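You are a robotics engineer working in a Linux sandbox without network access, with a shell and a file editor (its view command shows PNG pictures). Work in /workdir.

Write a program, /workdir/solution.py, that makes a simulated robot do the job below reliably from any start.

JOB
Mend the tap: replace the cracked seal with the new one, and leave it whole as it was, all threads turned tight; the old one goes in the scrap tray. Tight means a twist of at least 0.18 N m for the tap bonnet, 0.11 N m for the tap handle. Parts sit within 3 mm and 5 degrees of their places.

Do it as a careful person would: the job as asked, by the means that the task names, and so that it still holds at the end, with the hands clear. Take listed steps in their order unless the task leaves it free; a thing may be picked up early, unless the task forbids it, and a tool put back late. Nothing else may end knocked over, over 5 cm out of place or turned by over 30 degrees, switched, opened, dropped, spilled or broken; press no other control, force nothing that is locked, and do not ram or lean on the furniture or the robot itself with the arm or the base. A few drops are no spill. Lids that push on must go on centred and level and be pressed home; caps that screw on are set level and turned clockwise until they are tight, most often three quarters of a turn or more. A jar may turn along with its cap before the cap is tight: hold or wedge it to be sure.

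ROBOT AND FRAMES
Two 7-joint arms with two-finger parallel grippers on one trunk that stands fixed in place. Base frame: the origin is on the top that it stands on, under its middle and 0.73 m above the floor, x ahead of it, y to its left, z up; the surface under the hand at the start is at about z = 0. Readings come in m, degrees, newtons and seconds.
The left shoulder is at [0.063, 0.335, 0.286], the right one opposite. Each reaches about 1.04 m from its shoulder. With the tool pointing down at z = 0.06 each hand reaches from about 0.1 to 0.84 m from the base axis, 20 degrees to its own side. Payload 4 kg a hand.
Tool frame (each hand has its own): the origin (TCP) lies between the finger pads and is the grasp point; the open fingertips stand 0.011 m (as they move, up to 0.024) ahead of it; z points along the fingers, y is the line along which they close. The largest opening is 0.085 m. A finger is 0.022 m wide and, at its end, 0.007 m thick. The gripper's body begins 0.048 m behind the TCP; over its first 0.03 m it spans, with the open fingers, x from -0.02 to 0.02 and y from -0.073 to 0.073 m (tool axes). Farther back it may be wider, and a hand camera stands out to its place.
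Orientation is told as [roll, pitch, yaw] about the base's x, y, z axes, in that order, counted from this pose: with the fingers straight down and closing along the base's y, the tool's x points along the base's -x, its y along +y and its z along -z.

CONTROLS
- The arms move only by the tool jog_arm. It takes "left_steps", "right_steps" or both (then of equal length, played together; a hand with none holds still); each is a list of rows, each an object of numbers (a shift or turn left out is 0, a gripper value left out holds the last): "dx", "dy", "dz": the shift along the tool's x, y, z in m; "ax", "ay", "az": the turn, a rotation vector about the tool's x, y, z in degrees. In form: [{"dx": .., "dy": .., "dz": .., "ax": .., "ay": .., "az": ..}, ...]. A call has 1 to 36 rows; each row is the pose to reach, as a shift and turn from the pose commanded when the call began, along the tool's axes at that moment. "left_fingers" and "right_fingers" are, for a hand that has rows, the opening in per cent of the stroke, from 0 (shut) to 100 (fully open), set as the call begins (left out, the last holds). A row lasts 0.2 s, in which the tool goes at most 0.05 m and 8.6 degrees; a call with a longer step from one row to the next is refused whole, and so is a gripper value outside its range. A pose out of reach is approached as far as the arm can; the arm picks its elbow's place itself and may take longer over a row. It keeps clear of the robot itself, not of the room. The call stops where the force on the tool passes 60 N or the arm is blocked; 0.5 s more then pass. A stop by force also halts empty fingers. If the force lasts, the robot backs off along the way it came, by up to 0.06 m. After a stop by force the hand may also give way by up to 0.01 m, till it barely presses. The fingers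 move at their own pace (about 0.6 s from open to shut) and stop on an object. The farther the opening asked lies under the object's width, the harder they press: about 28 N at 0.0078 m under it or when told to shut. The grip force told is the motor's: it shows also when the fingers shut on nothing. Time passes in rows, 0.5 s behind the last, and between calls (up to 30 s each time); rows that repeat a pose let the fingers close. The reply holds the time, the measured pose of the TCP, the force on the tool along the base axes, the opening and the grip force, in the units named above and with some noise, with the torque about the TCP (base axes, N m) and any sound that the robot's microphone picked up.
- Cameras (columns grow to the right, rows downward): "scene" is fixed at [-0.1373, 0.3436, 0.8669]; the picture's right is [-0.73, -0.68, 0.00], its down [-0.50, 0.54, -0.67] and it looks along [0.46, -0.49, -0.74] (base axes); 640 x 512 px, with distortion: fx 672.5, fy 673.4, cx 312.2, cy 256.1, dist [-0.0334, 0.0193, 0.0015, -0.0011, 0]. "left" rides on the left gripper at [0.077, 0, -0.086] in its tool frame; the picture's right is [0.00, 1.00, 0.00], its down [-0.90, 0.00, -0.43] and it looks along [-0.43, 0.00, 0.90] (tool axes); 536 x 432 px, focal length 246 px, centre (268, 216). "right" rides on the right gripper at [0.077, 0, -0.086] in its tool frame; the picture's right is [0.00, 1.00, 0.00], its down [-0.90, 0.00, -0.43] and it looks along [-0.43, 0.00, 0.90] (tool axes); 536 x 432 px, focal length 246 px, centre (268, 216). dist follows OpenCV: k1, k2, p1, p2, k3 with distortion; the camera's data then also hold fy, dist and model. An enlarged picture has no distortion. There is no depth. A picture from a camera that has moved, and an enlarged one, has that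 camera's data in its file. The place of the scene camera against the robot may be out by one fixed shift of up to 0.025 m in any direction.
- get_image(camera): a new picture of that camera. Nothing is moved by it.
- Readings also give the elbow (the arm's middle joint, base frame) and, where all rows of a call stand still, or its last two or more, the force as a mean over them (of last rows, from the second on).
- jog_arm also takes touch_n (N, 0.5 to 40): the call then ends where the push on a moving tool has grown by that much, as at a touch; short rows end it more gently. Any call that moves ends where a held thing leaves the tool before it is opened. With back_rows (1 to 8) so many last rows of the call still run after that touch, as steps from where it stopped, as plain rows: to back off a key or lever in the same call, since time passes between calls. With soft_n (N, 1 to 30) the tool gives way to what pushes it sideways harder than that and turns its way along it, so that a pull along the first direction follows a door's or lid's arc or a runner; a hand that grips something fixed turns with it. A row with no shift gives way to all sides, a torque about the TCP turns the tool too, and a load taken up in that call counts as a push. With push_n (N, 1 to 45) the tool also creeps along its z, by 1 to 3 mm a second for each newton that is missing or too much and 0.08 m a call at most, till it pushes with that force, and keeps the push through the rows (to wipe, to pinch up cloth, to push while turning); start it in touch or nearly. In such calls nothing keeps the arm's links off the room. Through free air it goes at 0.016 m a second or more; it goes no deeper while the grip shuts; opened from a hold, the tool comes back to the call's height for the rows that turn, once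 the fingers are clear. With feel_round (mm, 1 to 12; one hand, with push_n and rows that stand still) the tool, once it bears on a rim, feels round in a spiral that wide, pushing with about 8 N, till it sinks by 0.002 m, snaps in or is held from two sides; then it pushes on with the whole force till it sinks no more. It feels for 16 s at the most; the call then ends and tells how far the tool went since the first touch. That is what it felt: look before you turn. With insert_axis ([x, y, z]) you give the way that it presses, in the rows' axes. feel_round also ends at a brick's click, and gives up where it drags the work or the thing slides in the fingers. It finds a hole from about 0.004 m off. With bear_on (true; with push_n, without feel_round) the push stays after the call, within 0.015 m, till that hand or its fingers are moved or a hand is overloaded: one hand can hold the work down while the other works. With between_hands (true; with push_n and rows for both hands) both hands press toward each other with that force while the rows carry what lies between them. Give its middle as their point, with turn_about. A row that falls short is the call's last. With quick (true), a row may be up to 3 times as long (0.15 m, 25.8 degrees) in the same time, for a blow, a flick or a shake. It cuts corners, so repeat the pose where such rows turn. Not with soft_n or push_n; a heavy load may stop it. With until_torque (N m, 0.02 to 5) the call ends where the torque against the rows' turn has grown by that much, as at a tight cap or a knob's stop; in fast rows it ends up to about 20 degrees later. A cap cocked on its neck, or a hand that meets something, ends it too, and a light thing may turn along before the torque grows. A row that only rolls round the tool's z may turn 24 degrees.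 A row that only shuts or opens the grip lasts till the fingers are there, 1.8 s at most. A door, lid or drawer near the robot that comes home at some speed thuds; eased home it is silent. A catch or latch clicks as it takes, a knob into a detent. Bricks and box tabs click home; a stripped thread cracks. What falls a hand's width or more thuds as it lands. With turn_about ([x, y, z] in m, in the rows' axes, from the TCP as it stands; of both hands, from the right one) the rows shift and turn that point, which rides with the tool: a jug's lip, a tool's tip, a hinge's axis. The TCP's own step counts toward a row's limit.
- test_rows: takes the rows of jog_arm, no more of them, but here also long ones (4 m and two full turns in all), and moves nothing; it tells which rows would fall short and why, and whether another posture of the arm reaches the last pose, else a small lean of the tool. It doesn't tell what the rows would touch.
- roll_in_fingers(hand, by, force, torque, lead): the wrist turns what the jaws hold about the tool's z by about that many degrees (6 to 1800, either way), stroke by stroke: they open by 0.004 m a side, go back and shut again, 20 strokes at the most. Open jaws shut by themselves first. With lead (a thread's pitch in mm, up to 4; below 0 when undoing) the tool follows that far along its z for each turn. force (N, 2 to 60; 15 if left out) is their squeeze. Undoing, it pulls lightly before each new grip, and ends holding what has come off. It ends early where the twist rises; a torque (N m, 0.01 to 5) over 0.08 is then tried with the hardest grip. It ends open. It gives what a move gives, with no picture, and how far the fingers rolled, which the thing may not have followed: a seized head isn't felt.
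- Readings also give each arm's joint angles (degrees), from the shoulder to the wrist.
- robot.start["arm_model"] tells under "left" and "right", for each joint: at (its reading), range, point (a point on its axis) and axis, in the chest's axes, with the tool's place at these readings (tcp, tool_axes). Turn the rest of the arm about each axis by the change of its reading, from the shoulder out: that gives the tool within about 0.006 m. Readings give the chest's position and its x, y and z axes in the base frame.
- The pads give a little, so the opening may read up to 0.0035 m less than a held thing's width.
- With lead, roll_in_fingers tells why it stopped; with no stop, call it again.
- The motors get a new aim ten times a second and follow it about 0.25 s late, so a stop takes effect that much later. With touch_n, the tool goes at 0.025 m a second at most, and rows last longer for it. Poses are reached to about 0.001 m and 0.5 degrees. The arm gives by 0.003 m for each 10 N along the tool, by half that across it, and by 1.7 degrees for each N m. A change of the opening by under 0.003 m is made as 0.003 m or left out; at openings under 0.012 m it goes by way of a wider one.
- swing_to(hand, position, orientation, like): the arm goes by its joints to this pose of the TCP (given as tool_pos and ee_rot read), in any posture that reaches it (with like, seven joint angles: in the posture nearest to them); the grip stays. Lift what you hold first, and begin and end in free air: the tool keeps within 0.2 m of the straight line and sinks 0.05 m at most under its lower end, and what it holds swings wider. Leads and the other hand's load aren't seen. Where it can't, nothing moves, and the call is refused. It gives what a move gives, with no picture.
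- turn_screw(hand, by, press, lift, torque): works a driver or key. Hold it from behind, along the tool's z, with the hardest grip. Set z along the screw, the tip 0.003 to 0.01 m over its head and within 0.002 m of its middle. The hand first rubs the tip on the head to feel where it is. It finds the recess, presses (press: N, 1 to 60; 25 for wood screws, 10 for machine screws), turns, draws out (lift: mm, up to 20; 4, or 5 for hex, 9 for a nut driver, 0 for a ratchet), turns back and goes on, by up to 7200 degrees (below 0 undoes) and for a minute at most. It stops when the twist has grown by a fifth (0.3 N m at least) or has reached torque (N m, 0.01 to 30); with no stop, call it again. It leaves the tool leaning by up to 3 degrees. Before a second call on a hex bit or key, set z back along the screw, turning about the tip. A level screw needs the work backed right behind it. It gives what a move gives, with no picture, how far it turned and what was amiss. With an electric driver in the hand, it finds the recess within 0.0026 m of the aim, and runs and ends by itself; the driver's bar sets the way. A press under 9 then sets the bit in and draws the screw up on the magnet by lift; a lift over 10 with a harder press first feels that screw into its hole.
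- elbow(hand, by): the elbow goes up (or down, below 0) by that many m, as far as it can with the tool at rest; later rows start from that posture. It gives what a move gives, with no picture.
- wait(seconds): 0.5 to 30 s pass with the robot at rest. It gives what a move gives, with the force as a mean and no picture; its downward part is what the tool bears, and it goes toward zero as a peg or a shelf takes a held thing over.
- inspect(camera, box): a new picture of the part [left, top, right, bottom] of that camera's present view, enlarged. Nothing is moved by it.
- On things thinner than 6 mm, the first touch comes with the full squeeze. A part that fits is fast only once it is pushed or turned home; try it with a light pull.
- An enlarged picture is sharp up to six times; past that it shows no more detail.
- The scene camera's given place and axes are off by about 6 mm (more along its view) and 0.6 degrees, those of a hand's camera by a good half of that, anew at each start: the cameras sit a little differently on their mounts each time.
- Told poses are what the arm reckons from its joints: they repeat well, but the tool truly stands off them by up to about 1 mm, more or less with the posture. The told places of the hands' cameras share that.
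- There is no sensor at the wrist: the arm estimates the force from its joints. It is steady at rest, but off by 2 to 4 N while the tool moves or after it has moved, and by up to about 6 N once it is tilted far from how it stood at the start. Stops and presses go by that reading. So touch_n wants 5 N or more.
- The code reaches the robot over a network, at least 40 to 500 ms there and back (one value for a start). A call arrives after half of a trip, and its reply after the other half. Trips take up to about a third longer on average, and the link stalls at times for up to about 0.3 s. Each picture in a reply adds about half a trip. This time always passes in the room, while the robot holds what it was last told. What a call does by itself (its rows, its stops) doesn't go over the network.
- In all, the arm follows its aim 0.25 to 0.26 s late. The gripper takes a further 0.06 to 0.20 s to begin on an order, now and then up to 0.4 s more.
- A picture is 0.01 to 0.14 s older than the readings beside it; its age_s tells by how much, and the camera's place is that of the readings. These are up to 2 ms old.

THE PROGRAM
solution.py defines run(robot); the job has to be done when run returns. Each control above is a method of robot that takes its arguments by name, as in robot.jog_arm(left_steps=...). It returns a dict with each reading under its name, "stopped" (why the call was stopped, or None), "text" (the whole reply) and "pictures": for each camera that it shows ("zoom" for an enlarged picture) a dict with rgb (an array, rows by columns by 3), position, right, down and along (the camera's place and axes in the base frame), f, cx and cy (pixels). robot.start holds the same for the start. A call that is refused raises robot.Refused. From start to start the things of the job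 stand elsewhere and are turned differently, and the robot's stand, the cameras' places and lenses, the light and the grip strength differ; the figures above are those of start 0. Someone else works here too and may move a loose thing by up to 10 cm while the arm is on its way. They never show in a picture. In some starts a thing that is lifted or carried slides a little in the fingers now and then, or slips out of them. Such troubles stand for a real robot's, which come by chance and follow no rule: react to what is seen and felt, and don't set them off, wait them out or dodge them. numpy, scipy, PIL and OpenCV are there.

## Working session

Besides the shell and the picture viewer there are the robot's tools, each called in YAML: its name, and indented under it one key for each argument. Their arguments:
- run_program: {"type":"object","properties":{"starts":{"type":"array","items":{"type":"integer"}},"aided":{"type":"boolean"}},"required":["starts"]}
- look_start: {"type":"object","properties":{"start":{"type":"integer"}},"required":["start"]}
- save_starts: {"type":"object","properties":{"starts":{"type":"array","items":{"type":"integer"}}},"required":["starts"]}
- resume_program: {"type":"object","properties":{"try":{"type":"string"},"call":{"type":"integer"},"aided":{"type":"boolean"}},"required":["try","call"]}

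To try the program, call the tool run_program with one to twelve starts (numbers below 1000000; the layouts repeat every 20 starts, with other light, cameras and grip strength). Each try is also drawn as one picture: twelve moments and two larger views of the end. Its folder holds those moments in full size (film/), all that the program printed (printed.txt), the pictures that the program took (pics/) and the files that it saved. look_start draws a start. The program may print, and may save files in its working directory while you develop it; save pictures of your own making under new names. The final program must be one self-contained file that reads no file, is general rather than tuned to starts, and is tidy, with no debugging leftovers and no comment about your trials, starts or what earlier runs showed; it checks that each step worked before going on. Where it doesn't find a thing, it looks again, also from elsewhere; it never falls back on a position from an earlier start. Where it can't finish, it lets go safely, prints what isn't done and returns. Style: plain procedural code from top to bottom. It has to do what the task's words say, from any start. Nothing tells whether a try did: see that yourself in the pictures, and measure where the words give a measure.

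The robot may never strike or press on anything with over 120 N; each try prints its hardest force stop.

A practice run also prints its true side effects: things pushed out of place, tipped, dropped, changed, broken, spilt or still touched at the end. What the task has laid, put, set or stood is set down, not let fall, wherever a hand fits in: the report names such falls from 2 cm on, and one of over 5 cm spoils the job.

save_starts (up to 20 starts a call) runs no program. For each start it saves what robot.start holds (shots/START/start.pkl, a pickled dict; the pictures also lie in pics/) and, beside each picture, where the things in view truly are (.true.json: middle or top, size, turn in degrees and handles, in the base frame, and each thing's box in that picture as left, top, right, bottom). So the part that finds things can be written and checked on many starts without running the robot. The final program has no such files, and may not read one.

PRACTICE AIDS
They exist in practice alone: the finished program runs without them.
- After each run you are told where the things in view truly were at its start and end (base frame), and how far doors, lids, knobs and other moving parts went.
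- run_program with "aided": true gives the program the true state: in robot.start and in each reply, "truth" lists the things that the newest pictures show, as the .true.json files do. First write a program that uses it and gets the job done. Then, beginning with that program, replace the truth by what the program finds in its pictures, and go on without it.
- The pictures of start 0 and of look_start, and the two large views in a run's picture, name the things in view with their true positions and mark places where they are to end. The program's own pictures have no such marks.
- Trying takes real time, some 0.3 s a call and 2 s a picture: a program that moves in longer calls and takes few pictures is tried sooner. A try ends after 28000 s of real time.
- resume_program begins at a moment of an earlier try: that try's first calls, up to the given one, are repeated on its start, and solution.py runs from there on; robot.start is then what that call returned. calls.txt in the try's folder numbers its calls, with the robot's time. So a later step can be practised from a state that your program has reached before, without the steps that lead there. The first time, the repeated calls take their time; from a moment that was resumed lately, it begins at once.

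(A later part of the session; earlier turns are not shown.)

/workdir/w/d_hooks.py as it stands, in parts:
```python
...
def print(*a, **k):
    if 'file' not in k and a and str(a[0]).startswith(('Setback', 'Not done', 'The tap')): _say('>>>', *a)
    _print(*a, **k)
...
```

```bash
cd /workdir/w; cat d_hooks.py; cat e40.py e41.py; cat ed.py; cat show.py; ls ../runs | tail -15; ls ../runs/048_start122
```

```text
# ---------------------------------------------------------------- DEV HOOKS
import pickle as _pk, time as _tm, traceback as _tb, sys as _sys
_log = open('log.txt', 'w'); _D = dict(n=0, truth=None, calls=0, pic=None, fit=None)
def _f(v, k=1, d=1): return np.round(np.asarray(v, float) * k, d).tolist()
def _say(*a):
    print('%6.1f #%d' % (state['readings'].get('t', 0) if 'readings' in state else 0, _D['calls']), *a, file=_log); _log.flush()
_NAMES = {'handle': 'tap handle', 'bonnet': 'tap bonnet'}
def _true(name):
    for t in _D['truth'] or []:
        if t['name'] == _NAMES.get(name, name): return t
class _Robot:
    def __init__(s, r): s.r = r; s.Refused = r.Refused; s.start = r.start
    def __getattr__(s, k):
        def call(**kw):
            try: r = getattr(s.r, k)(**kw)
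            except Exception as e: _say('REFUSED', k, e); raise
            finally: _D['calls'] += 1
            if k in ('inspect', 'get_image'): _D['truth'] = r.get('truth')
            if k == 'test_rows' and 'fall short' in r['text']: _say('  test', r['text'][:130])
            if k in ('elbow', 'swing_to'): _say('  ', k, kw['hand'], _f(r[kw['hand'] + '_elbow'], 1, 2), _f(r[kw['hand'] + '_tool_pos'], 1000), r[kw['hand'] + '_joint angles'], r['stopped'] or '')
            if k == 'jog_arm':
                h = 'left' if 'left_steps' in kw else 'right'
                extra = [l for l in r['text'].split('\n') if not l.startswith(('left', 'right', 'head', 'chest', 't:', 'stopped', 'hardest', 'stops so'))]
                _say('  jog', h[0], next(f.name[:9] for f in _tb.extract_stack()[::-1] if f.name not in ('call','jog','glide','<genexpr>','go','g')), len(kw[h + '_steps']), _f(r[h + '_tool_pos'], 1000), r[h + '_ee_rot'], 'F', r[h + '_ft_force'], 'Tz', r[h + '_ft_torque'][2], 'w', _f(r[h + '_width'], 1000), r[h + '_finger_force'], 'el', _f(r[h + '_elbow'][2], 1, 2), (r['stopped'] or '')[:400], extra or '')
                if extra or (r['stopped'] and 'changed by as much' not in r['stopped'] and 'torque grew' not in r['stopped']): print('%.0f' % r['t'], (r['stopped'] or '')[:100], str(extra)[:100])
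            return r
        return call
def _plain(pic): return {k: (_plain(v) if k == 'as told' else v) for k, v in pic.items() if isinstance(k, str)}
def _keep(tag, pic, **more):
    _D['n'] += 1; name = '%03d_%s' % (_D['n'], tag.replace(' ', '_'))
    d = _plain(pic); d.update(truth=_D['truth'], **more)
    _pk.dump(d, open(name + '.pkl', 'wb')); return name
def _wrap(name, after=None):
    f = globals()[name]
    def g(*a, **k):
        if not after: _say(name, [x['name'] if isinstance(x, dict) else x for x in a if isinstance(x, str) or isinstance(x, dict) and 'name' in x])
        before = state.get('held'); r = f(*a, **k)
        if after: after(r, before, *a, **k)
        return r
    globals()[name] = g
def _err(name, c):
    t = _true(name); return (_f(c - t['centre'], 1000), 'tilt', t.get('tilt')) if t else None
def _a_close(r, b, hand, *a): _D['pic'] = r
def _a_wide(r, b, hand): _say('wide', _keep('wide_' + hand, r))
def _a_mount(r, b, pic): _say('cal', 'match %.2f' % r[1], _f(r[0], 1000), _keep('cal', pic))
def _a_near(r, b, pic, part, guesses, radius, leeway=0):
    _say('see', part['name'], 'match %.2f' % r[2], _f(r[0], 1000), _f(r[1], 1, 2), 'moved', _f(r[0] - guesses[0][0], 1000), 'err', _err(part['name'], r[0]), _keep('see_' + part['name'], pic, part=part['name'], guess=(guesses, radius, leeway), fit=r))
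def _a_stud(r, b, pic, part, centre, rise):
    _say('stud', part['name'], 'match %.2f' % r[2], 'over seat', _f(r[0] - centre, 1000), 'err', _err(part['name'], r[0]), _keep('stud_' + part['name'], pic, part=part['name'], guess=(centre, rise), fit=r))
def _a_held(r, b, pic, part, centre, axis):
    _say('held', part['name'], 'match %.2f' % r[2], _f(r[0], 1000), _f(np.degrees(r[1][:2])), 'was', _f(centre, 1000), _f(np.degrees(axis[:2])), 'err', _err(part['name'], pic['tool'][0] + pic['tool'][1] @ r[0]), _keep('held_' + part['name'], pic, part=part['name'], guess=(centre, axis), fit=r))
def _a_study(r, b, hand): _say('tap', hand, _f(world['tap'][:2], 1000), _f(np.degrees(world['tap'][2])), _keep('tap_' + hand, _D['pic']))
def _a_first(r, b, options): _say('plan', r[0], _f(r[1][:3], 1000, 0), _f(r[1][3:]), 'cost %.1f' % min(o[0] for o in options if o[2][-1] is r[1]))
def _dump(name): _pk.dump(dict(world, **{'first views': [_plain(p) for p in world['first views']]}), open(name, 'wb'))
def _a_survey(r, b): _say('survey', _f(world['tap'], 1, 3), _f(world['tray'], 1, 3), _f(world['parts']['new seal'][1], 1, 3), 'wall', world['wall']); _dump('world.pkl')
def _a_twist(r, b, hand): _say('twist', r)
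def _a_tray(r, b, hand, place): _say('in_tray', r, _f(place, 1000))
def _a_peaks(r, b, worth, count, apart): _say('peaks', [(_f(p[:2], 1000, 0), round(float(worth[distances(p) < 0.001].max()), 2)) for p in r])
for _n, _a in (('close_view', _a_close), ('wide_view', _a_wide), ('fit_mount', _a_mount), ('find_near', _a_near), ('find_on_stud', _a_stud), ('find_in_fingers', _a_held), ('study_tap', _a_study), ('first_in_reach', _a_first), ('survey', _a_survey), ('in_tray', _a_tray), ('twist_at_rest', _a_twist), ('peaks', _a_peaks)): _wrap(_n, _a)
for _n in ('unscrew', 'put_aside', 'pick_up', 'put_on_stud', 'screw_on', 'scrap', 'slip_on', 'look_for', 'identify', 'check_seated', 'free_the_hand', 'find_tray', 'drag_clear'): _wrap(_n)
_print = print
def print(*a, **k):
    if 'file' not in k and a and str(a[0]).startswith(('Setback', 'Not done', 'The tap')): _say('>>>', *a)
    _print(*a, **k)
_attempt = attempt
def attempt(step, *a):
    if 'first views' in world:
        _pk.dump((dict(world, **{'first views': [_plain(p) for p in world['first views']]}), {k: ({h: _plain(c) for h, c in v.items()} if k == 'camera' else v) for k, v in state.items() if k != 'robot'}), open('ck_%d.pkl' % _D['calls'], 'wb'))
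    _say('STEP', [x['name'] for x in a])
    return _attempt(step, *a)
def _restore(robot, path):
    w, s = _pk.load(open(path, 'rb')); named = {p['name']: p for p in PARTS}
    world.update(w); state.update(s, robot=_Robot(robot)); _D['calls'] = int(path.split('ck_')[1][:-4])
    if 'wall' not in w:
        pics, parts = w['first views'], w['parts']; world['leaflet'] = leaflet_cells(pics[0]) | leaflet_cells(pics[2]); world['wall'] = far_edge(pics)
        world['parts'] = {p[0]['name']: p for p in w['first places']}; map_clutter(pics); state['failed'] = []
    if world['leaflet'].dtype == bool: world['leaflet'] = leaflet_heights(world['leaflet'])
    world['first places'] = [(named[p['name']], c, a) for p, c, a in w['first places']]
    world['parts'] = {n: (named[n], c, a) for n, (_, c, a) in w['parts'].items()}
def _rest(k):
    steps = [(take_off, HANDLE), (take_off, BONNET), (scrap, OLD_SEAL), (slip_on, NEW_SEAL), (put_back, BONNET), (put_back, HANDLE)][k:]
    while steps and attempt(*steps[0]): steps.pop(0)
    print('The tap: steps left', len(steps)); withdraw()
_run = run
def run(robot):
    try: _run(_Robot(robot))
    except Exception: _say(_tb.format_exc()); print(_tb.format_exc()[-700:])
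    _say('tap', _f(world.get('tap', [0]), 1000))
    _log.close()
def _resume(robot, path):
    _restore(robot, path); state['readings'] = state['robot'].wait(seconds=0.5); state['aim'] = {k: measured(k) for k in SIDE}
def _lay(part, hand, spot, yaw):
    _, c, a = world['parts'][part['name']]
    work_with(hand)
    pose = grasp_pose(part, c, a, yaw, -35)
    travel(hand, backed(pose, 0.05), open_for(part)); c, a = see_part(hand, part, c, a, 0.012)
    pose = grasp_pose(part, c, a, yaw, -35); go(hand, backed(pose, 0.05)); feel_to(hand, pose); shut_on(hand, part); note_held(hand, part, c, a)
    go(hand, raised(pose, 0.05)); see_held(hand)
    lean = righting_lean(state['held'][2]); _say('lean', lean)
    centre = np.r_[spot, 0.0105]; pose = over_floor(carry_pose(centre, yaw, 86), 0)
    travel(hand, raised(pose, 0.04)); feel_to(hand, pose, pace=0.003); release(hand); go(hand, raised(pose, 0.06))
    del world['parts'][part['name']]; world['last seen'][part['name']] = centre
def run(robot):
    try:
        _resume(robot, '/workdir/runs/041_start78/ck_157.pkl')
        _lay(NEW_SEAL, 'left', (0.36, 0.27), 60)
        print('new', attempt(slip_on, NEW_SEAL)); withdraw()
    except Exception: _say(_tb.format_exc()); print(_tb.format_exc()[-900:])
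def _resume(robot, path):
    _restore(robot, path); state['readings'] = state['robot'].wait(seconds=0.5); state['aim'] = {k: measured(k) for k in SIDE}
def _yaw(hand):
    state['robot'].get_image(camera=hand); tr = _true('bonnet'); return tr and tr['yaw']
def run(robot):
    _resume(robot, CK); part = BONNET; hand = world['thread hand']; y = 20
    travel(hand, raised(stud_pose(part, part['seat'], y), 0.055), open_for(part)); feel_to(hand, stud_pose(part, part['seat'], y))
    print('start', _yaw(hand), _true('bonnet'))
    for turn, rate in ((9, 5), (9, 5), (9, 5), (50, 5), (40, 10)):
        shut_on(hand, part); a = _yaw(hand)
        stroke(hand, stud_pose(part, part['seat'], y), stud_pose(part, part['seat'], y - turn), rate=rate); y -= turn
        mv = reading(hand, 'ft_torque')[2]; held = twist_at_rest(hand); b = _yaw(hand); set_fingers(hand, open_for(part)); z = twist_at_rest(hand)
        print(turn, rate, 'shut', a, 'turned', b, 'open', _yaw(hand), 'moving %.2f rest %.2f' % (mv - z, held - z))
    for turn, rate in ((120, 20), (120, 10), (120, 5)):
        y = 20; stroke(hand, stud_pose(part, part['seat'], measured(hand)[5]), stud_pose(part, part['seat'], y), opening=open_for(part))
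        shut_on(hand, part); a = _yaw(hand)
        stroke(hand, stud_pose(part, part['seat'], y), stud_pose(part, part['seat'], y - turn), rate=rate); y -= turn
        mv = reading(hand, 'ft_torque')[2]; held = twist_at_rest(hand); b = _yaw(hand); set_fingers(hand, open_for(part)); z = twist_at_rest(hand)
        print(turn, rate, 'shut', a, 'turned', b, 'open', _yaw(hand), 'moving %.2f rest %.2f' % (mv - z, held - z))
    go(hand, raised(state['aim'][hand], 0.055))
def sub(f, old, new, count=1):
    s=open(f).read(); assert s.count(old)>=1, (f, old); open(f,'w').write(s.replace(old,new,count))
def between(f, a, b, new):
    s=open(f).read(); i=s.index(a); j=s.index(b,i); open(f,'w').write(s[:i]+new+s[j:])
import sys; exec(open('/workdir/w/p_head.py').read()); exec(open('/workdir/w/v_core.py').read())
from dev import *
P={p['name']:p for p in PARTS}
ims=[]
for f in sys.argv[2:]:
    p=load(f); im=None
    if 'fit' in p:
        c,a=p['fit'][:2]
        if 'held' in f: c,a=p['tool'][0]+p['tool'][1]@c,p['tool'][1]@a
        im=dots(p,outline(p,P[p['part']],c,a)[0])
    else: im=draw(p,[],scale=1,gain=1.2)
    cv2.putText(im,f.split('runs/')[-1][:-4]+(' %.2f'%p['fit'][2] if 'fit' in p and len(p['fit'])>2 else ''),(4,14),0,.5,(255,255,0),1,cv2.LINE_AA); ims.append(im)
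sheet(ims,int(sys.argv[1]))
047_start110
047_start111
047_start99
048_start112
048_start113
048_start114
048_start115
048_start116
048_start117
048_start118
048_start119
048_start122
048_start128
048_start142
048_start148
001_wide_right.pkl
002_wide_left.pkl
003_wide_right.pkl
004_wide_left.pkl
005_wide_left.pkl
006_cal.pkl
007_wide_right.pkl
008_cal.pkl
009_wide_right.pkl
010_wide_left.pkl
011_wide_right.pkl
012_wide_left.pkl
013_tap_left.pkl
014_held_handle.pkl
015_held_handle.pkl
016_see_handle.pkl
017_held_bonnet.pkl
018_held_bonnet.pkl
019_held_bonnet.pkl
020_see_bonnet.pkl
021_see_cracked_seal.pkl
022_see_cracked_seal.pkl
023_held_cracked_seal.pkl
024_held_cracked_seal.pkl
025_held_cracked_seal.pkl
026_held_cracked_seal.pkl
027_held_cracked_seal.pkl
028_see_cracked_seal.pkl
029_wide_left.pkl
030_wide_right.pkl
031_wide_left.pkl
032_wide_right.pkl
033_see_cracked_seal.pkl
034_see_cracked_seal.pkl
035_see_cracked_seal.pkl
036_see_cracked_seal.pkl
037_see_cracked_seal.pkl
038_see_cracked_seal.pkl
039_see_cracked_seal.pkl
040_see_cracked_seal.pkl
041_see_cracked_seal.pkl
042_see_cracked_seal.pkl
043_see_cracked_seal.pkl
044_see_cracked_seal.pkl
045_see_cracked_seal.pkl
046_see_cracked_seal.pkl
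047_see_cracked_seal.pkl
048_see_cracked_seal.pkl
049_see_cracked_seal.pkl
050_see_cracked_seal.pkl
051_see_cracked_seal.pkl
052_see_cracked_seal.pkl
053_see_cracked_seal.pkl
054_see_cracked_seal.pkl
055_see_cracked_seal.pkl
056_see_cracked_seal.pkl
057_see_cracked_seal.pkl
058_see_cracked_seal.pkl
059_held_cracked_seal.pkl
060_held_cracked_seal.pkl
061_held_cracked_seal.pkl
062_wide_left.pkl
063_see_cracked_seal.pkl
064_wide_left.pkl
065_see_new_seal.pkl
066_see_new_seal.pkl
067_held_new_seal.pkl
068_held_new_seal.pkl
069_stud_new_seal.pkl
070_see_bonnet.pkl
071_see_bonnet.pkl
072_held_bonnet.pkl
073_held_bonnet.pkl
074_held_bonnet.pkl
075_stud_bonnet.pkl
076_see_handle.pkl
077_see_handle.pkl
078_held_handle.pkl
079_held_handle.pkl
080_held_handle.pkl
081_held_handle.pkl
082_held_handle.pkl
083_held_handle.pkl
084_held_handle.pkl
085_held_handle.pkl
086_held_handle.pkl
087_see_handle.pkl
088_wide_left.pkl
089_wide_right.pkl
090_wide_left.pkl
091_wide_right.pkl
092_see_handle.pkl
093_see_handle.pkl
094_see_handle.pkl
095_see_handle.pkl
096_see_handle.pkl
097_see_handle.pkl
098_see_handle.pkl
099_see_handle.pkl
100_see_handle.pkl
101_see_handle.pkl
102_see_handle.pkl
103_see_handle.pkl
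104_see_handle.pkl
105_see_handle.pkl
106_see_handle.pkl
107_see_handle.pkl
108_see_handle.pkl
109_see_handle.pkl
110_see_handle.pkl
111_see_handle.pkl
112_see_handle.pkl
113_see_handle.pkl
114_see_handle.pkl
115_see_handle.pkl
116_see_handle.pkl
117_see_handle.pkl
118_see_handle.pkl
119_see_handle.pkl
120_see_handle.pkl
121_see_handle.pkl
122_see_handle.pkl
123_see_handle.pkl
124_held_handle.pkl
125_held_handle.pkl
126_held_handle.pkl
127_held_handle.pkl
128_held_handle.pkl
129_held_handle.pkl
130_held_handle.pkl
131_held_handle.pkl
132_see_handle.pkl
133_wide_left.pkl
134_wide_right.pkl
135_wide_left.pkl
136_wide_right.pkl
137_see_handle.pkl
138_see_handle.pkl
139_see_handle.pkl
140_see_handle.pkl
141_see_handle.pkl
142_see_handle.pkl
143_see_handle.pkl
144_see_handle.pkl
145_see_handle.pkl
146_see_handle.pkl
147_see_handle.pkl
148_see_handle.pkl
149_see_handle.pkl
150_see_handle.pkl
151_see_handle.pkl
152_see_handle.pkl
153_see_handle.pkl
154_see_handle.pkl
155_see_handle.pkl
156_see_handle.pkl
157_see_handle.pkl
158_see_handle.pkl
159_see_handle.pkl
160_see_handle.pkl
161_see_handle.pkl
162_see_handle.pkl
163_see_handle.pkl
164_see_handle.pkl
165_see_handle.pkl
166_held_handle.pkl
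167_held_handle.pkl
168_held_handle.pkl
169_held_handle.pkl
170_held_handle.pkl
171_held_handle.pkl
172_held_handle.pkl
173_held_handle.pkl
174_held_handle.pkl
175_see_handle.pkl
176_wide_left.pkl
177_wide_right.pkl
178_wide_left.pkl
179_wide_right.pkl
180_see_handle.pkl
181_see_handle.pkl
182_see_handle.pkl
183_see_handle.pkl
184_see_handle.pkl
185_see_handle.pkl
186_see_handle.pkl
187_see_handle.pkl
188_see_handle.pkl
189_see_handle.pkl
190_see_handle.pkl
191_see_handle.pkl
192_see_handle.pkl
193_see_handle.pkl
194_see_handle.pkl
195_see_handle.pkl
196_see_handle.pkl
197_see_handle.pkl
198_see_handle.pkl
199_see_handle.pkl
200_see_handle.pkl
201_see_handle.pkl
202_see_handle.pkl
203_see_handle.pkl
204_see_handle.pkl
205_see_handle.pkl
206_see_handle.pkl
207_see_handle.pkl
208_see_handle.pkl
209_held_handle.pkl
210_held_handle.pkl
211_held_handle.pkl
212_held_handle.pkl
213_held_handle.pkl
214_held_handle.pkl
215_held_handle.pkl
216_held_handle.pkl
217_held_handle.pkl
218_see_handle.pkl
219_wide_left.pkl
220_wide_right.pkl
221_wide_left.pkl
222_wide_right.pkl
223_see_handle.pkl
224_see_handle.pkl
225_see_handle.pkl
226_see_handle.pkl
227_see_handle.pkl
228_see_handle.pkl
229_see_handle.pkl
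230_see_handle.pkl
231_see_handle.pkl
232_see_handle.pkl
233_see_handle.pkl
234_see_handle.pkl
235_see_handle.pkl
236_see_handle.pkl
237_see_handle.pkl
238_see_handle.pkl
239_see_handle.pkl
240_see_handle.pkl
241_see_handle.pkl
242_see_handle.pkl
243_see_handle.pkl
244_see_handle.pkl
245_see_handle.pkl
246_see_handle.pkl
247_see_handle.pkl
248_see_handle.pkl
249_see_handle.pkl
250_see_handle.pkl
251_see_handle.pkl
252_held_handle.pkl
253_held_handle.pkl
254_held_handle.pkl
255_held_handle.pkl
256_held_handle.pkl
257_held_handle.pkl
258_held_handle.pkl
259_held_handle.pkl
260_see_handle.pkl
261_wide_left.pkl
262_wide_right.pkl
263_wide_left.pkl
264_wide_right.pkl
265_see_handle.pkl
266_see_handle.pkl
267_see_handle.pkl
268_see_handle.pkl
269_see_handle.pkl
270_see_handle.pkl
271_see_handle.pkl
272_see_handle.pkl
273_see_handle.pkl
274_see_handle.pkl
275_see_handle.pkl
276_see_handle.pkl
277_see_handle.pkl
278_see_handle.pkl
279_see_handle.pkl
280_see_handle.pkl
281_see_handle.pkl
282_see_handle.pkl
283_see_handle.pkl
284_see_handle.pkl
285_see_handle.pkl
286_see_handle.pkl
287_see_handle.pkl
288_see_handle.pkl
289_see_handle.pkl
290_see_handle.pkl
291_see_handle.pkl
292_see_handle.pkl
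293_see_handle.pkl
294_held_handle.pkl
295_held_handle.pkl
296_held_handle.pkl
297_held_handle.pkl
298_held_handle.pkl
299_held_handle.pkl
300_held_handle.pkl
301_held_handle.pkl
302_see_handle.pkl
303_wide_left.pkl
304_wide_right.pkl
305_wide_left.pkl
306_wide_right.pkl
307_see_handle.pkl
308_see_handle.pkl
309_see_handle.pkl
310_see_handle.pkl
311_see_handle.pkl
312_see_handle.pkl
313_see_handle.pkl
314_see_handle.pkl
315_see_handle.pkl
316_see_handle.pkl
317_see_handle.pkl
318_see_handle.pkl
319_see_handle.pkl
320_see_handle.pkl
321_see_handle.pkl
322_see_handle.pkl
323_see_handle.pkl
324_see_handle.pkl
325_see_handle.pkl
326_see_handle.pkl
327_see_handle.pkl
328_see_handle.pkl
329_see_handle.pkl
330_see_handle.pkl
331_see_handle.pkl
332_see_handle.pkl
333_see_handle.pkl
334_see_handle.pkl
335_see_handle.pkl
336_held_handle.pkl
337_held_handle.pkl
338_held_handle.pkl
339_held_handle.pkl
340_held_handle.pkl
341_held_handle.pkl
342_held_handle.pkl
343_see_handle.pkl
344_wide_left.pkl
345_wide_right.pkl
346_wide_left.pkl
347_wide_right.pkl
348_see_handle.pkl
349_see_handle.pkl
350_see_handle.pkl
351_see_handle.pkl
352_see_handle.pkl
353_see_handle.pkl
354_see_handle.pkl
355_see_handle.pkl
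356_see_handle.pkl
357_see_handle.pkl
358_see_handle.pkl
359_see_handle.pkl
360_see_handle.pkl
361_see_handle.pkl
362_see_handle.pkl
363_see_handle.pkl
364_see_handle.pkl
365_see_handle.pkl
366_see_handle.pkl
367_see_handle.pkl
368_see_handle.pkl
369_see_handle.pkl
370_see_handle.pkl
371_see_handle.pkl
372_see_handle.pkl
373_see_handle.pkl
374_see_handle.pkl
375_see_handle.pkl
376_see_handle.pkl
377_held_handle.pkl
378_held_handle.pkl
379_held_handle.pkl
380_held_handle.pkl
381_held_handle.pkl
382_held_handle.pkl
383_held_handle.pkl
384_held_handle.pkl
385_see_handle.pkl
386_wide_left.pkl
387_wide_right.pkl
388_wide_left.pkl
389_wide_right.pkl
390_see_handle.pkl
391_see_handle.pkl
392_see_handle.pkl
393_see_handle.pkl
394_see_handle.pkl
395_see_handle.pkl
396_see_handle.pkl
397_see_handle.pkl
398_see_handle.pkl
399_see_handle.pkl
400_see_handle.pkl
401_see_handle.pkl
402_see_handle.pkl
403_see_handle.pkl
404_see_handle.pkl
405_see_handle.pkl
406_see_handle.pkl
407_see_handle.pkl
408_see_handle.pkl
409_see_handle.pkl
410_see_handle.pkl
411_see_handle.pkl
412_see_handle.pkl
413_see_handle.pkl
414_see_handle.pkl
415_see_handle.pkl
416_see_handle.pkl
417_see_handle.pkl
418_see_handle.pkl
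419_held_handle.pkl
420_held_handle.pkl
421_held_handle.pkl
422_held_handle.pkl
423_held_handle.pkl
424_held_handle.pkl
425_held_handle.pkl
426_held_handle.pkl
427_held_handle.pkl
428_see_handle.pkl
429_wide_left.pkl
430_wide_right.pkl
431_wide_left.pkl
432_wide_right.pkl
433_see_handle.pkl
434_see_handle.pkl
435_see_handle.pkl
436_see_handle.pkl
437_see_handle.pkl
438_see_handle.pkl
439_see_handle.pkl
440_see_handle.pkl
441_see_handle.pkl
442_see_handle.pkl
443_see_handle.pkl
444_see_handle.pkl
445_see_handle.pkl
446_see_handle.pkl
447_see_handle.pkl
448_see_handle.pkl
449_see_handle.pkl
450_see_handle.pkl
451_see_handle.pkl
452_see_handle.pkl
453_see_handle.pkl
454_see_handle.pkl
455_see_handle.pkl
456_see_handle.pkl
457_see_handle.pkl
458_see_handle.pkl
459_see_handle.pkl
460_see_handle.pkl
461_see_handle.pkl
462_held_handle.pkl
463_held_handle.pkl
464_held_handle.pkl
465_held_handle.pkl
466_held_handle.pkl
467_held_handle.pkl
468_held_handle.pkl
469_held_handle.pkl
470_held_handle.pkl
471_see_handle.pkl
calls.txt
ck_144.pkl
ck_222.pkl
ck_244.pkl
ck_315.pkl
ck_32.pkl
ck_99.pkl
film
film.png
log.txt
pics
printed.txt
solution.py
world.pkl
```

```bash
cd /workdir/runs/048_start122; grep -n "tap left\|STEP" log.txt | cut -c1-160; awk '/#315 STEP/{f=1} f' log.txt | head -48 | cut -c1-210; df -h /workdir | tail -1
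```

```text
1:   1.1 #1 STEP []
34:  48.7 #32 tap left [117.3, -20.2] 0.5 013_tap_left
35:  48.7 #32 STEP ['handle']
106: 196.2 #99 STEP ['bonnet']
155: 289.4 #144 STEP ['cracked seal']
268: 403.3 #222 STEP ['new seal']
295: 435.4 #244 STEP ['bonnet']
371: 558.0 #315 STEP ['handle']
 558.0 #315 STEP ['handle']
 558.0 #316 plan left [121.0, -20.0, 178.0] [0.0, 0.0, 90.0] cost 0.6
 558.0 #316 put_on_stud ['handle']
 558.0 #316 pick_up ['handle']
 558.0 #317 plan left [304.0, 44.0, 64.0] [0.0, 0.0, 0.0] cost 0.0
 558.0 #318   jog l travel 9 [304.7, 43.5, 115.0] [0.1, -0.1, 0.0] F [0.7, -0.8, -0.4] Tz 0.12 w 43.7 0.1 el 0.65  
 562.1 #319 see handle match 0.90 [304.9, 43.0, 39.7] [0.01, 0.01, 1.0] moved [0.7, -0.6, 0.1] err None 076_see_handle
 562.1 #320   jog l reach_rou 2 [305.3, 42.5, 114.8] [0.1, -0.1, 0.1] F [0.9, -0.6, -0.8] Tz 0.18 w 43.7 0.0 el 0.65  
 563.3 #321   jog l feel_to 11 [305.2, 42.3, 64.4] [0.1, -0.2, -0.3] F [1.0, -0.4, -0.1] Tz 0.27 w 43.7 0.0 el 0.64  
 566.1 #322 see handle match 0.85 [305.1, 43.9, 39.7] [0.01, 0.01, 1.0] moved [0.2, 0.9, 0.0] err None 077_see_handle
 566.1 #323   jog l reach_rou 2 [305.6, 44.2, 64.0] [0.1, -0.2, -0.3] F [0.9, -0.6, 0.3] Tz 0.16 w 43.7 0.1 el 0.64  
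 567.3 #324   jog l feel_to 1 [305.6, 44.1, 64.0] [0.1, -0.2, -0.4] F [0.9, -0.6, 0.4] Tz 0.15 w 43.7 0.0 el 0.64  
 568.1 #325   jog l set_finge 1 [305.7, 44.0, 64.0] [0.1, -0.2, 0.1] F [1.4, -1.0, 0.5] Tz 0.09 w 30.1 25.1 el 0.64  
 569.3 #326   jog l feel_to 8 [304.8, 43.7, 104.5] [0.1, -0.1, 0.1] F [-0.1, -0.5, -1.8] Tz -0.07 w 30.1 24.7 el 0.66  
 571.5 #327 held handle match 0.79 [1.0, 0.1, 23.8] [-0.4, 0.4] was [0.7, -0.0, 24.3] [-0.6, 0.4] err None 078_held_handle
 571.5 #328 plan left [121.0, -19.0, 185.0] [0.0, -0.4, 90.0] cost 0.6
 571.5 #329   jog l travel 19 [121.3, -18.3, 202.6] [0.1, -0.5, 89.9] F [0.2, -1.5, -1.6] Tz 0.1 w 30.1 25.2 el 0.69  
 576.7 #330 held handle match 0.79 [1.2, 1.1, 24.0] [-0.5, 0.4] was [1.0, 0.1, 23.8] [-0.4, 0.4] err None 079_held_handle
 576.7 #331   jog l bring_ove 2 [121.4, -18.5, 202.7] [0.1, -0.5, 89.8] F [0.4, -1.6, -1.6] Tz 0.09 w 30.1 24.6 el 0.69  
 578.0 #332 held handle match 0.85 [1.1, 1.2, 24.0] [-0.5, 0.5] was [1.2, 1.1, 24.0] [-0.5, 0.4] err None 080_held_handle
 578.0 #333   jog l bring_ove 2 [122.3, -19.3, 202.3] [0.1, -0.5, 89.8] F [0.2, -1.2, -1.5] Tz 0.08 w 30.1 24.9 el 0.69  
 579.2 #334   jog l feel_to 8 [122.8, -19.0, 192.2] [0.1, -0.5, 89.8] F [0.6, -0.3, -0.5] Tz 0.23 w 30.1 25.0 el 0.68 stopped in row 6 (left hand): the force on the tool changed by as much as was asked; the com
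 581.0 #335   jog l put_on_st 2 [121.9, -18.2, 201.9] [0.1, -0.5, 90.3] F [0.9, -0.3, -1.5] Tz -0.09 w 30.1 25.1 el 0.69  
 582.0 #336   jog l travel 2 [121.9, -18.4, 202.6] [0.1, -0.5, 90.3] F [0.8, -0.1, -1.6] Tz -0.08 w 30.1 24.5 el 0.69  
 583.0 #337 held handle match 0.86 [1.1, 1.0, 23.9] [-0.5, 0.4] was [1.1, 1.2, 24.0] [-0.5, 0.5] err None 081_held_handle
 583.0 #338   jog l bring_ove 2 [121.4, -19.2, 202.2] [0.1, -0.5, 90.3] F [0.9, 0.0, -1.4] Tz -0.08 w 30.1 25.0 el 0.69  
 584.2 #339   jog l feel_to 8 [122.3, -18.9, 192.1] [0.0, -0.5, 90.4] F [1.0, 0.5, 0.6] Tz 0.06 w 30.1 25.1 el 0.68 stopped in row 6 (left hand): the force on the tool changed by as much as was asked; the comma
 586.0 #340   jog l put_on_st 2 [121.5, -19.0, 202.3] [0.0, -0.5, 89.8] F [1.0, 0.0, -1.1] Tz -0.05 w 30.1 25.0 el 0.69  
 587.0 #341   jog l travel 2 [121.5, -19.0, 202.2] [0.0, -0.5, 89.8] F [0.9, 0.4, -1.0] Tz -0.04 w 30.1 24.9 el 0.69  
 588.0 #342 held handle match 0.84 [1.3, 1.0, 23.9] [-0.4, 0.4] was [1.1, 1.0, 23.9] [-0.5, 0.4] err None 082_held_handle
 588.0 #343   jog l bring_ove 2 [121.5, -19.0, 202.3] [0.0, -0.5, 89.8] F [0.8, 0.2, -1.0] Tz -0.05 w 30.1 24.9 el 0.69  
 589.2 #344   jog l feel_to 8 [121.8, -18.6, 192.2] [0.1, -0.5, 89.8] F [0.2, 1.1, 0.2] Tz 0.06 w 30.1 24.7 el 0.68 stopped in row 6 (left hand): the force on the tool changed by as much as was asked; the comma
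 591.1 #345   jog l put_on_st 2 [121.7, -18.0, 202.3] [-0.2, -0.2, 89.8] F [0.3, 0.1, -2.2] Tz 0.08 w 30.1 24.5 el 0.69  
 592.1 #346   jog l travel 2 [121.7, -18.0, 202.2] [-0.3, -0.2, 89.8] F [0.4, 0.1, -2.1] Tz 0.07 w 30.1 24.7 el 0.69  
 593.2 #347 held handle match 0.83 [1.4, 0.9, 24.3] [-0.5, 0.3] was [1.3, 1.0, 23.9] [-0.4, 0.4] err None 083_held_handle
 593.2 #348   jog l bring_ove 2 [122.0, -18.2, 202.9] [0.1, -0.5, 90.3] F [0.6, 0.3, -1.6] Tz 0.13 w 30.1 24.2 el 0.69  
 594.4 #349   jog l feel_to 8 [121.9, -18.3, 192.1] [0.1, -0.6, 90.3] F [0.5, 0.3, 0.4] Tz 0.03 w 30.1 24.5 el 0.68 stopped in row 6 (left hand): the force on the tool changed by as much as was asked; the comma
 596.2 #350   jog l put_on_st 2 [121.8, -18.2, 202.4] [-0.2, -0.2, 89.8] F [0.0, -0.2, -1.1] Tz 0.07 w 30.1 25.0 el 0.69  
 597.2 #350 >>> Setback: the handle does not go onto the stud.
 597.2 #350 free_the_hand []
 597.2 #351   jog l feel_to 10 [121.4, -18.7, 250.3] [-0.2, -0.2, 89.7] F [-0.3, 0.0, -2.4] Tz -0.05 w 30.1 24.9 el 0.7  
 599.8 #352 held handle match 0.80 [1.3, 1.0, 23.9] [-0.4, 0.3] was [1.4, 0.9, 24.3] [-0.5, 0.3] err None 084_held_handle
 599.8 #352 put_aside ['left', 'left']
 599.8 #352 peaks [([306.0, 40.0], 0.32), ([272.0, 118.0], 0.31), ([314.0, 90.0], 0.29), ([342.0, 4.0], 0.29), ([354.0, 54.0], 0.27), ([316.0, 142.0], 0.26)]
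 599.8 #353 plan left [307.0, 39.0, 63.0] [0.0, -0.4, 0.0] cost 0.0
 599.8 #354   jog l travel 15 [307.7, 39.2, 104.1] [0.0, -0.6, 0.2] F [0.2, -0.6, -1.7] Tz 0.31 w 30.1 25.0 el 0.66  
 604.3 #355 held handle match 0.85 [0.9, -0.0, 24.0] [-0.4, 0.2] was [1.3, 1.0, 23.9] [-0.4, 0.3] err None 085_held_handle
 604.3 #356   jog l bring_ove 2 [307.1, 39.9, 103.8] [0.0, -0.6, -0.3] F [0.2, -0.8, -1.6] Tz 0.2 w 30.1 25.0 el 0.66  
/dev/vda        252G   14G   68G  18% /
```

```bash
cd /workdir/runs/048_start122; awk '/#244 STEP/{f=1} /#315 STEP/{f=0} f' log.txt | grep -v twist | cut -c1-150 | head -70
```

```text
 435.4 #244 STEP ['bonnet']
 435.4 #245 plan left [121.0, -21.0, 106.0] [0.0, 0.0, 70.0] cost 7.8
 435.4 #245 put_on_stud ['bonnet']
 435.4 #245 pick_up ['bonnet']
 435.4 #246 plan left [340.0, 138.0, 28.0] [0.0, 0.0, 15.0] cost 0.1
 435.4 #247   jog l travel 12 [339.8, 137.9, 78.3] [0.0, -0.1, 15.1] F [-0.1, -0.5, -0.6] Tz 0.0 w 46.8 0.1 el 0.66  
 440.1 #248 see bonnet match 0.82 [339.6, 137.8, 11.5] [0.01, 0.0, 1.0] moved [-0.3, 0.1, 0.0] err None 070_see_bonnet
 440.1 #249   jog l reach_rou 2 [339.6, 137.7, 78.5] [0.0, -0.1, 15.1] F [-0.1, -0.4, -0.6] Tz -0.02 w 46.8 0.1 el 0.66  
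 441.3 #250   jog l feel_to 11 [339.2, 137.8, 28.0] [0.1, -0.2, 15.1] F [-0.4, 0.4, 1.4] Tz 0.1 w 46.8 0.0 el 0.63  
 444.1 #251 see bonnet match 0.77 [339.9, 138.3, 11.7] [0.01, 0.01, 1.0] moved [0.4, 0.5, 0.1] err None 071_see_bonnet
 444.1 #252   jog l reach_rou 2 [340.3, 138.5, 28.3] [0.0, -0.2, 15.1] F [-0.6, 0.4, 1.4] Tz 0.12 w 46.8 0.1 el 0.64  
 445.3 #253   jog l feel_to 1 [340.2, 138.6, 28.3] [0.1, -0.2, 15.1] F [-0.6, 0.1, 1.4] Tz 0.13 w 46.8 0.0 el 0.64  
 446.2 #254   jog l set_finge 1 [340.3, 138.5, 28.3] [0.0, -0.2, 15.1] F [-0.7, 0.1, 1.5] Tz 0.1 w 34.1 25.1 el 0.64  
 447.2 #255   jog l feel_to 8 [340.1, 138.1, 68.1] [0.0, -0.2, 15.1] F [0.2, -0.6, -1.2] Tz -0.01 w 34.1 24.9 el 0.66  
 449.4 #256 held bonnet match 0.76 [0.6, -0.1, 16.2] [-1.1, 0.1] was [0.5, -0.0, 16.6] [-1.1, 0.2] err None 072_held_bonnet
 449.4 #257 plan left [121.0, -21.0, 110.0] [0.0, -1.1, 70.0] cost 5.5
 449.4 #258   jog l travel 15 [121.1, -20.2, 167.7] [-0.1, -0.9, 69.8] F [-0.8, -1.0, -1.1] Tz 0.09 w 34.1 24.7 el 0.68  
 453.7 #259 held bonnet match 0.69 [1.1, 0.8, 16.0] [-1.1, 0.1] was [0.6, -0.1, 16.2] [-1.1, 0.1] err None 073_held_bonnet
 453.7 #260   jog l bring_ove 2 [122.3, -20.7, 166.8] [-0.1, -1.0, 69.8] F [-1.1, -0.8, -1.9] Tz 0.22 w 34.1 24.5 el 0.68  
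 455.5 #261 held bonnet match 0.71 [0.9, 0.7, 16.3] [-1.2, 0.2] was [1.1, 0.8, 16.0] [-1.1, 0.1] err None 074_held_bonnet
 455.5 #262   jog l bring_ove 2 [122.3, -20.6, 166.8] [-0.1, -1.0, 69.8] F [-1.4, -0.7, -1.8] Tz 0.22 w 34.1 24.6 el 0.68  
 456.7 #263   jog l feel_to 21 [120.3, -21.0, 110.4] [0.0, -0.9, 69.8] F [-2.2, -2.5, -1.1] Tz 0.08 w 34.1 24.8 el 0.66 stopped in row 21 (left hand):
 461.6 #263 screw_on ['left']
 461.6 #264   jog l screw_on 17 [120.3, -20.0, 109.7] [0.0, -0.7, -49.5] F [-4.6, 2.6, 1.6] Tz 0.19 w 34.1 24.6 el 0.67  
 465.6 #265   jog l set_finge 1 [120.3, -19.9, 109.6] [0.0, -0.7, -49.5] F [0.8, 0.3, -1.0] Tz 0.18 w 47.1 0.1 el 0.67  
 467.0 #266   jog l screw_on 2 [123.2, -20.4, 109.9] [-0.1, 0.3, -49.5] F [-0.3, 1.0, -0.6] Tz 0.09 w 47.1 0.0 el 0.67  
 468.0 #267   jog l stroke 7 [120.4, -21.8, 109.0] [-0.4, -0.3, 69.9] F [0.5, 0.0, -0.5] Tz 0.03 w 47.1 0.1 el 0.59  
 470.5 #268   jog l set_finge 1 [121.3, -21.2, 108.9] [-0.4, -0.2, 69.9] F [2.0, 0.8, -0.6] Tz 0.05 w 34.1 24.6 el 0.59  
 471.5 #269   jog l stroke 8 [120.9, -20.8, 108.4] [0.0, -0.1, -50.6] F [-2.0, 1.9, -0.2] Tz 0.16 w 34.1 24.7 el 0.67  
 474.5 #270   jog l stroke 8 [121.0, -21.1, 108.1] [-0.2, -0.2, 69.9] F [0.1, 0.4, -0.7] Tz 0.18 w 47.1 0.0 el 0.66  
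 477.4 #271   jog l set_finge 1 [120.5, -21.0, 108.5] [-0.1, -0.1, 69.7] F [-2.3, 0.6, 0.1] Tz 0.17 w 34.1 24.6 el 0.67  
 478.6 #272   jog l stroke 8 [120.0, -18.8, 108.0] [0.1, 0.0, -50.3] F [-1.3, 5.7, -1.8] Tz 0.11 w 34.1 24.2 el 0.63  
 481.0 #273   jog l stroke 8 [120.5, -21.2, 108.2] [-0.2, -0.4, 69.9] F [0.1, -0.3, -0.4] Tz -0.08 w 47.1 0.0 el 0.66  
 484.2 #274   jog l set_finge 1 [120.5, -20.8, 108.1] [-0.1, -0.4, 70.0] F [0.0, -0.2, 0.1] Tz 0.13 w 33.5 24.4 el 0.66  
 485.2 #275   jog l stroke 8 [120.2, -18.9, 107.5] [0.1, 0.1, -50.5] F [-3.5, 5.0, -0.5] Tz 0.22 w 33.5 24.8 el 0.63  
 487.6 #276   jog l stroke 8 [120.9, -20.7, 107.6] [-0.4, -0.2, 70.0] F [1.0, -0.6, -1.4] Tz -0.09 w 47.1 0.1 el 0.66  
 491.2 #277   jog l set_finge 1 [120.5, -20.6, 107.9] [-0.3, -0.2, 69.9] F [-1.5, 0.1, -1.4] Tz 0.05 w 34.1 24.4 el 0.66  
 492.3 #278   jog l stroke 8 [120.2, -18.9, 107.4] [0.1, -0.3, -50.3] F [-0.8, 5.2, -1.1] Tz 0.12 w 33.5 25.3 el 0.63  
 494.6 #279   jog l stroke 8 [120.1, -20.0, 107.2] [-0.2, -0.3, 70.2] F [-0.1, -0.9, 0.3] Tz 0.0 w 47.1 0.0 el 0.66  
 498.0 #280   jog l set_finge 1 [120.7, -20.6, 107.4] [-0.1, -0.4, 70.0] F [-1.4, -0.8, -0.1] Tz 0.01 w 34.1 25.4 el 0.66  
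 499.2 #281   jog l stroke 8 [120.3, -18.9, 107.1] [0.1, -0.2, -50.4] F [-1.4, 4.3, 2.4] Tz 0.17 w 34.1 24.7 el 0.63  
 501.6 #282   jog l stroke 8 [120.4, -20.3, 106.1] [-0.3, -0.2, 70.0] F [-0.6, -0.3, -0.3] Tz 0.14 w 47.1 0.0 el 0.66  
 505.2 #283   jog l set_finge 1 [120.5, -20.4, 106.1] [-0.2, -0.2, 69.7] F [0.8, 0.3, -0.4] Tz 0.12 w 34.1 24.5 el 0.66  
 507.1 #284   jog l stroke 8 [120.4, -19.0, 105.6] [0.2, -0.1, -50.6] F [-3.0, 3.5, -1.5] Tz 0.19 w 34.1 24.6 el 0.62  
 509.5 #285   jog l stroke 8 [120.6, -20.2, 106.4] [0.0, -0.2, 69.7] F [-0.4, 0.0, -0.6] Tz 0.28 w 47.1 0.0 el 0.66  
 513.4 #286   jog l set_finge 1 [120.7, -20.2, 106.5] [0.0, -0.2, 69.7] F [-0.7, -0.4, -0.5] Tz 0.26 w 34.1 24.5 el 0.66  
 514.6 #287   jog l stroke 8 [120.5, -19.1, 106.1] [0.1, -0.3, -50.4] F [-1.2, 4.0, 2.6] Tz 0.08 w 34.1 24.7 el 0.63  
 517.0 #288   jog l stroke 8 [120.5, -20.5, 105.6] [-0.1, 0.0, 69.8] F [-0.3, -0.2, 0.0] Tz 0.0 w 47.1 0.1 el 0.66  
 520.2 #289   jog l set_finge 1 [120.7, -20.0, 105.5] [-0.1, 0.0, 69.7] F [-1.1, -1.7, 0.0] Tz 0.09 w 34.1 25.1 el 0.66  
 521.4 #290   jog l stroke 8 [120.8, -19.2, 105.3] [0.1, -0.2, -50.4] F [-4.2, 2.8, -0.3] Tz 0.16 w 34.1 25.1 el 0.62  
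 523.7 #291   jog l stroke 8 [121.1, -19.7, 105.4] [-0.1, -0.1, 69.8] F [0.9, -0.9, -0.3] Tz 0.04 w 47.1 0.2 el 0.66  
 526.9 #292   jog l set_finge 1 [121.2, -19.7, 105.4] [-0.1, -0.2, 69.7] F [0.5, -1.3, -0.4] Tz -0.15 w 34.1 25.1 el 0.66  
 528.1 #293   jog l stroke 12 [121.5, -20.0, 105.3] [-0.3, -0.3, 20.6] F [2.9, -2.4, -0.4] Tz 0.43 w 34.4 25.2 el 0.67  
 532.2 #295   jog l set_finge 1 [121.0, -19.4, 105.3] [0.2, -0.1, 19.7] F [0.5, -1.4, -0.6] Tz 0.21 w 46.8 0.0 el 0.67  
 534.3 #297   jog l set_finge 1 [121.1, -20.3, 105.3] [0.1, -0.1, 19.8] F [1.2, -3.8, -0.9] Tz 0.13 w 34.4 25.0 el 0.67  
 535.5 #298   jog l stroke 4 [121.5, -20.2, 105.2] [-0.1, -0.2, 11.4] F [1.3, -2.8, 0.6] Tz 0.27 w 34.7 24.6 el 0.67  
 538.1 #300   jog l set_finge 1 [120.9, -19.4, 105.0] [0.0, -0.2, 10.7] F [0.0, -0.7, 0.1] Tz 0.16 w 47.1 0.1 el 0.67  
 540.4 #302   jog l set_finge 1 [120.9, -20.3, 105.3] [0.1, -0.2, 10.8] F [0.2, -3.4, -0.1] Tz 0.11 w 34.7 24.8 el 0.67  
 541.6 #303   jog l stroke 4 [121.5, -20.3, 105.5] [-0.2, -0.4, 2.1] F [2.7, -3.4, -0.1] Tz 0.3 w 34.7 23.9 el 0.67  
 544.0 #305   jog l set_finge 1 [120.9, -19.5, 105.1] [0.2, -0.1, 1.9] F [1.1, -0.8, -0.3] Tz 0.03 w 47.1 0.1 el 0.67  
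 546.3 #307   jog l stroke 5 [120.8, -20.7, 104.7] [-0.4, -0.3, 69.9] F [0.1, -0.8, -0.4] Tz 0.05 w 47.1 0.1 el 0.63  
 548.1 #308   jog l set_finge 1 [121.5, -19.4, 104.7] [-0.5, -0.4, 69.9] F [2.8, 0.1, 0.0] Tz 0.08 w 34.7 24.4 el 0.63  
 549.4 #309   jog l stroke 12 [121.1, -21.0, 104.8] [-0.1, -0.3, 20.6] F [2.2, -3.3, 0.2] Tz 0.44 w 34.1 25.2 el 0.65  
 553.5 #311   jog l set_finge 1 [121.0, -21.0, 104.7] [-0.1, -0.3, 20.4] F [0.3, -0.5, 0.4] Tz 0.02 w 47.7 0.1 el 0.65  
 556.0 #312 check_seated ['left', 'bonnet']
 556.0 #313   jog l check_sea 3 [120.7, -19.9, 159.8] [-0.1, -0.2, 19.9] F [0.6, -1.3, -0.7] Tz 0.02 w 47.7 0.0 el 0.67  
 557.2 #314   jog l check_sea 1 [120.8, -19.9, 159.6] [-0.1, -0.3, 19.9] F [0.8, -1.1, -0.5] Tz 0.02 w 47.7 0.1 el 0.67  
 558.0 #315 stud bonnet match 0.75 over seat [-0.7, -1.4, -1.3] err None 075_stud_bonnet
```

```bash
cd /workdir/runs; cat > /tmp/st.py <<'E'
import re,glob,collections,numpy as np
D=collections.defaultdict(list); R=collections.defaultdict(list)
for f in sorted(glob.glob('04[0478]_start*/log.txt')+glob.glob('041_start*/log.txt')):
    L=open(f).read().split('\n')
    for i,l in enumerate(L):
        m=re.search(r'held (.*?) match ([\d.]+) \[(.*?)\] \[(.*?)\]',l)
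        if m and float(m[2])>0.45 and '122' not in f and '142' not in f:
            D[m[1]].append([float(x) for x in m[3].split(',')]+[float(x) for x in m[4].split(',')])
    # retries on the stud
    n=0;cur=None
    for l in L:
        m=re.search(r"put_on_stud \['(.*?)'",l)
        if m: cur=m[1]
        if 'jog' in l and 'put_on_st' in l: R[f].append(cur)
for k,v in D.items():
    v=np.array(v); print(k,len(v),'y mean %.2f sd %.2f'%(v[:,1].mean(),v[:,1].std()),'pct',np.percentile(v[:,1],[0,1,5,50,95,99,100]),'tilt y',np.percentile(v[:,4],[0,1,5,50,95,99,100]))
for f,v in R.items(): print(f,collections.Counter(v))
E
python3 /tmp/st.py; awk '/#32 STEP/{f=1} /#99 STEP/{f=0} f' 048_start122/log.txt | grep "set_finge\|stroke" | cut -c1-110 | tail -12; grep -i "tap\b.*\[" 048_start122/printed.txt | head
```

```text
handle 208 y mean 0.22 sd 0.30 pct [-0.6   -0.493 -0.2    0.2    0.7    0.8    0.9  ] tilt y [-0.7   -0.4   -0.3   -0.     0.465  0.693  0.9  ]
bonnet 212 y mean 0.22 sd 0.32 pct [-0.7 -0.5 -0.3  0.2  0.7  0.9  1.1] tilt y [-0.7   -0.678 -0.4   -0.     0.545  0.789  1.   ]
cracked seal 127 y mean -0.00 sd 0.38 pct [-0.8 -0.7 -0.6  0.   0.6  0.9  1. ] tilt y [-3.1   -3.074 -1.    -0.1    0.4    1.096  1.3  ]
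new seal 133 y mean 0.26 sd 0.34 pct [-0.7   -0.636 -0.3    0.3    0.8    0.9    1.   ] tilt y [-3.5   -1.936 -1.24   0.1    2.74   4.108  4.4  ]
044_start97/log.txt Counter({'new seal': 1})
047_start108/log.txt Counter({'handle': 2})
048_start115/log.txt Counter({'bonnet': 1})
048_start122/log.txt Counter({'handle': 40})
 155.7 #78   jog l set_finge 1 [120.0, -19.4, 183.7] [-0.2, 0.0, -29.8] F [0.4, 1.0, 0.4] Tz 0.09 w 30.4 24.5 
 156.7 #79   jog l stroke 9 [120.0, -20.5, 184.2] [0.3, 0.1, 90.6] F [2.0, -5.0, -8.1] Tz 0.0 w 30.4 25.4 el 0
 159.6 #80   jog l stroke 7 [120.0, -19.4, 184.7] [-0.2, -0.1, -30.3] F [-0.8, 0.4, -0.5] Tz -0.03 w 43.1 0.0 
 162.7 #81   jog l set_finge 1 [119.8, -19.2, 184.8] [-0.1, -0.1, -30.2] F [-0.3, 0.3, -0.2] Tz 0.01 w 30.4 24
 163.9 #82   jog l stroke 9 [120.1, -20.2, 185.6] [0.3, 0.1, 90.4] F [-0.4, -3.7, -4.6] Tz -0.03 w 30.4 25.2 e
 166.9 #83   jog l stroke 7 [119.8, -19.9, 184.8] [-0.3, -0.1, -30.3] F [-0.9, 0.3, -0.8] Tz 0.15 w 43.1 0.1 e
 170.0 #84   jog l set_finge 1 [119.9, -19.4, 184.7] [-0.1, 0.0, -30.1] F [0.3, 1.5, 0.0] Tz 0.08 w 30.4 25.0 
 171.2 #85   jog l stroke 9 [120.1, -20.3, 185.1] [0.4, 0.2, 90.6] F [0.6, -5.1, -8.8] Tz 0.15 w 30.4 24.6 el 
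 174.2 #86   jog l stroke 7 [120.5, -19.8, 185.2] [-0.2, -0.1, -30.1] F [0.3, -0.1, 0.2] Tz 0.07 w 43.7 0.0 el
 177.3 #87   jog l set_finge 1 [120.5, -19.5, 184.9] [-0.1, -0.1, -30.0] F [0.4, 0.1, 0.5] Tz 0.03 w 30.1 24.3
 178.5 #88   jog l stroke 9 [119.7, -19.5, 188.4] [0.1, 0.2, 89.9] F [-0.2, 0.5, -2.1] Tz -0.05 w 30.1 25.3 el
 194.0 #97   jog l set_finge 1 [305.9, 43.9, 64.1] [-0.1, -0.5, 0.0] F [-0.4, 0.3, -0.2] Tz 0.14 w 44.0 0.2 el
```

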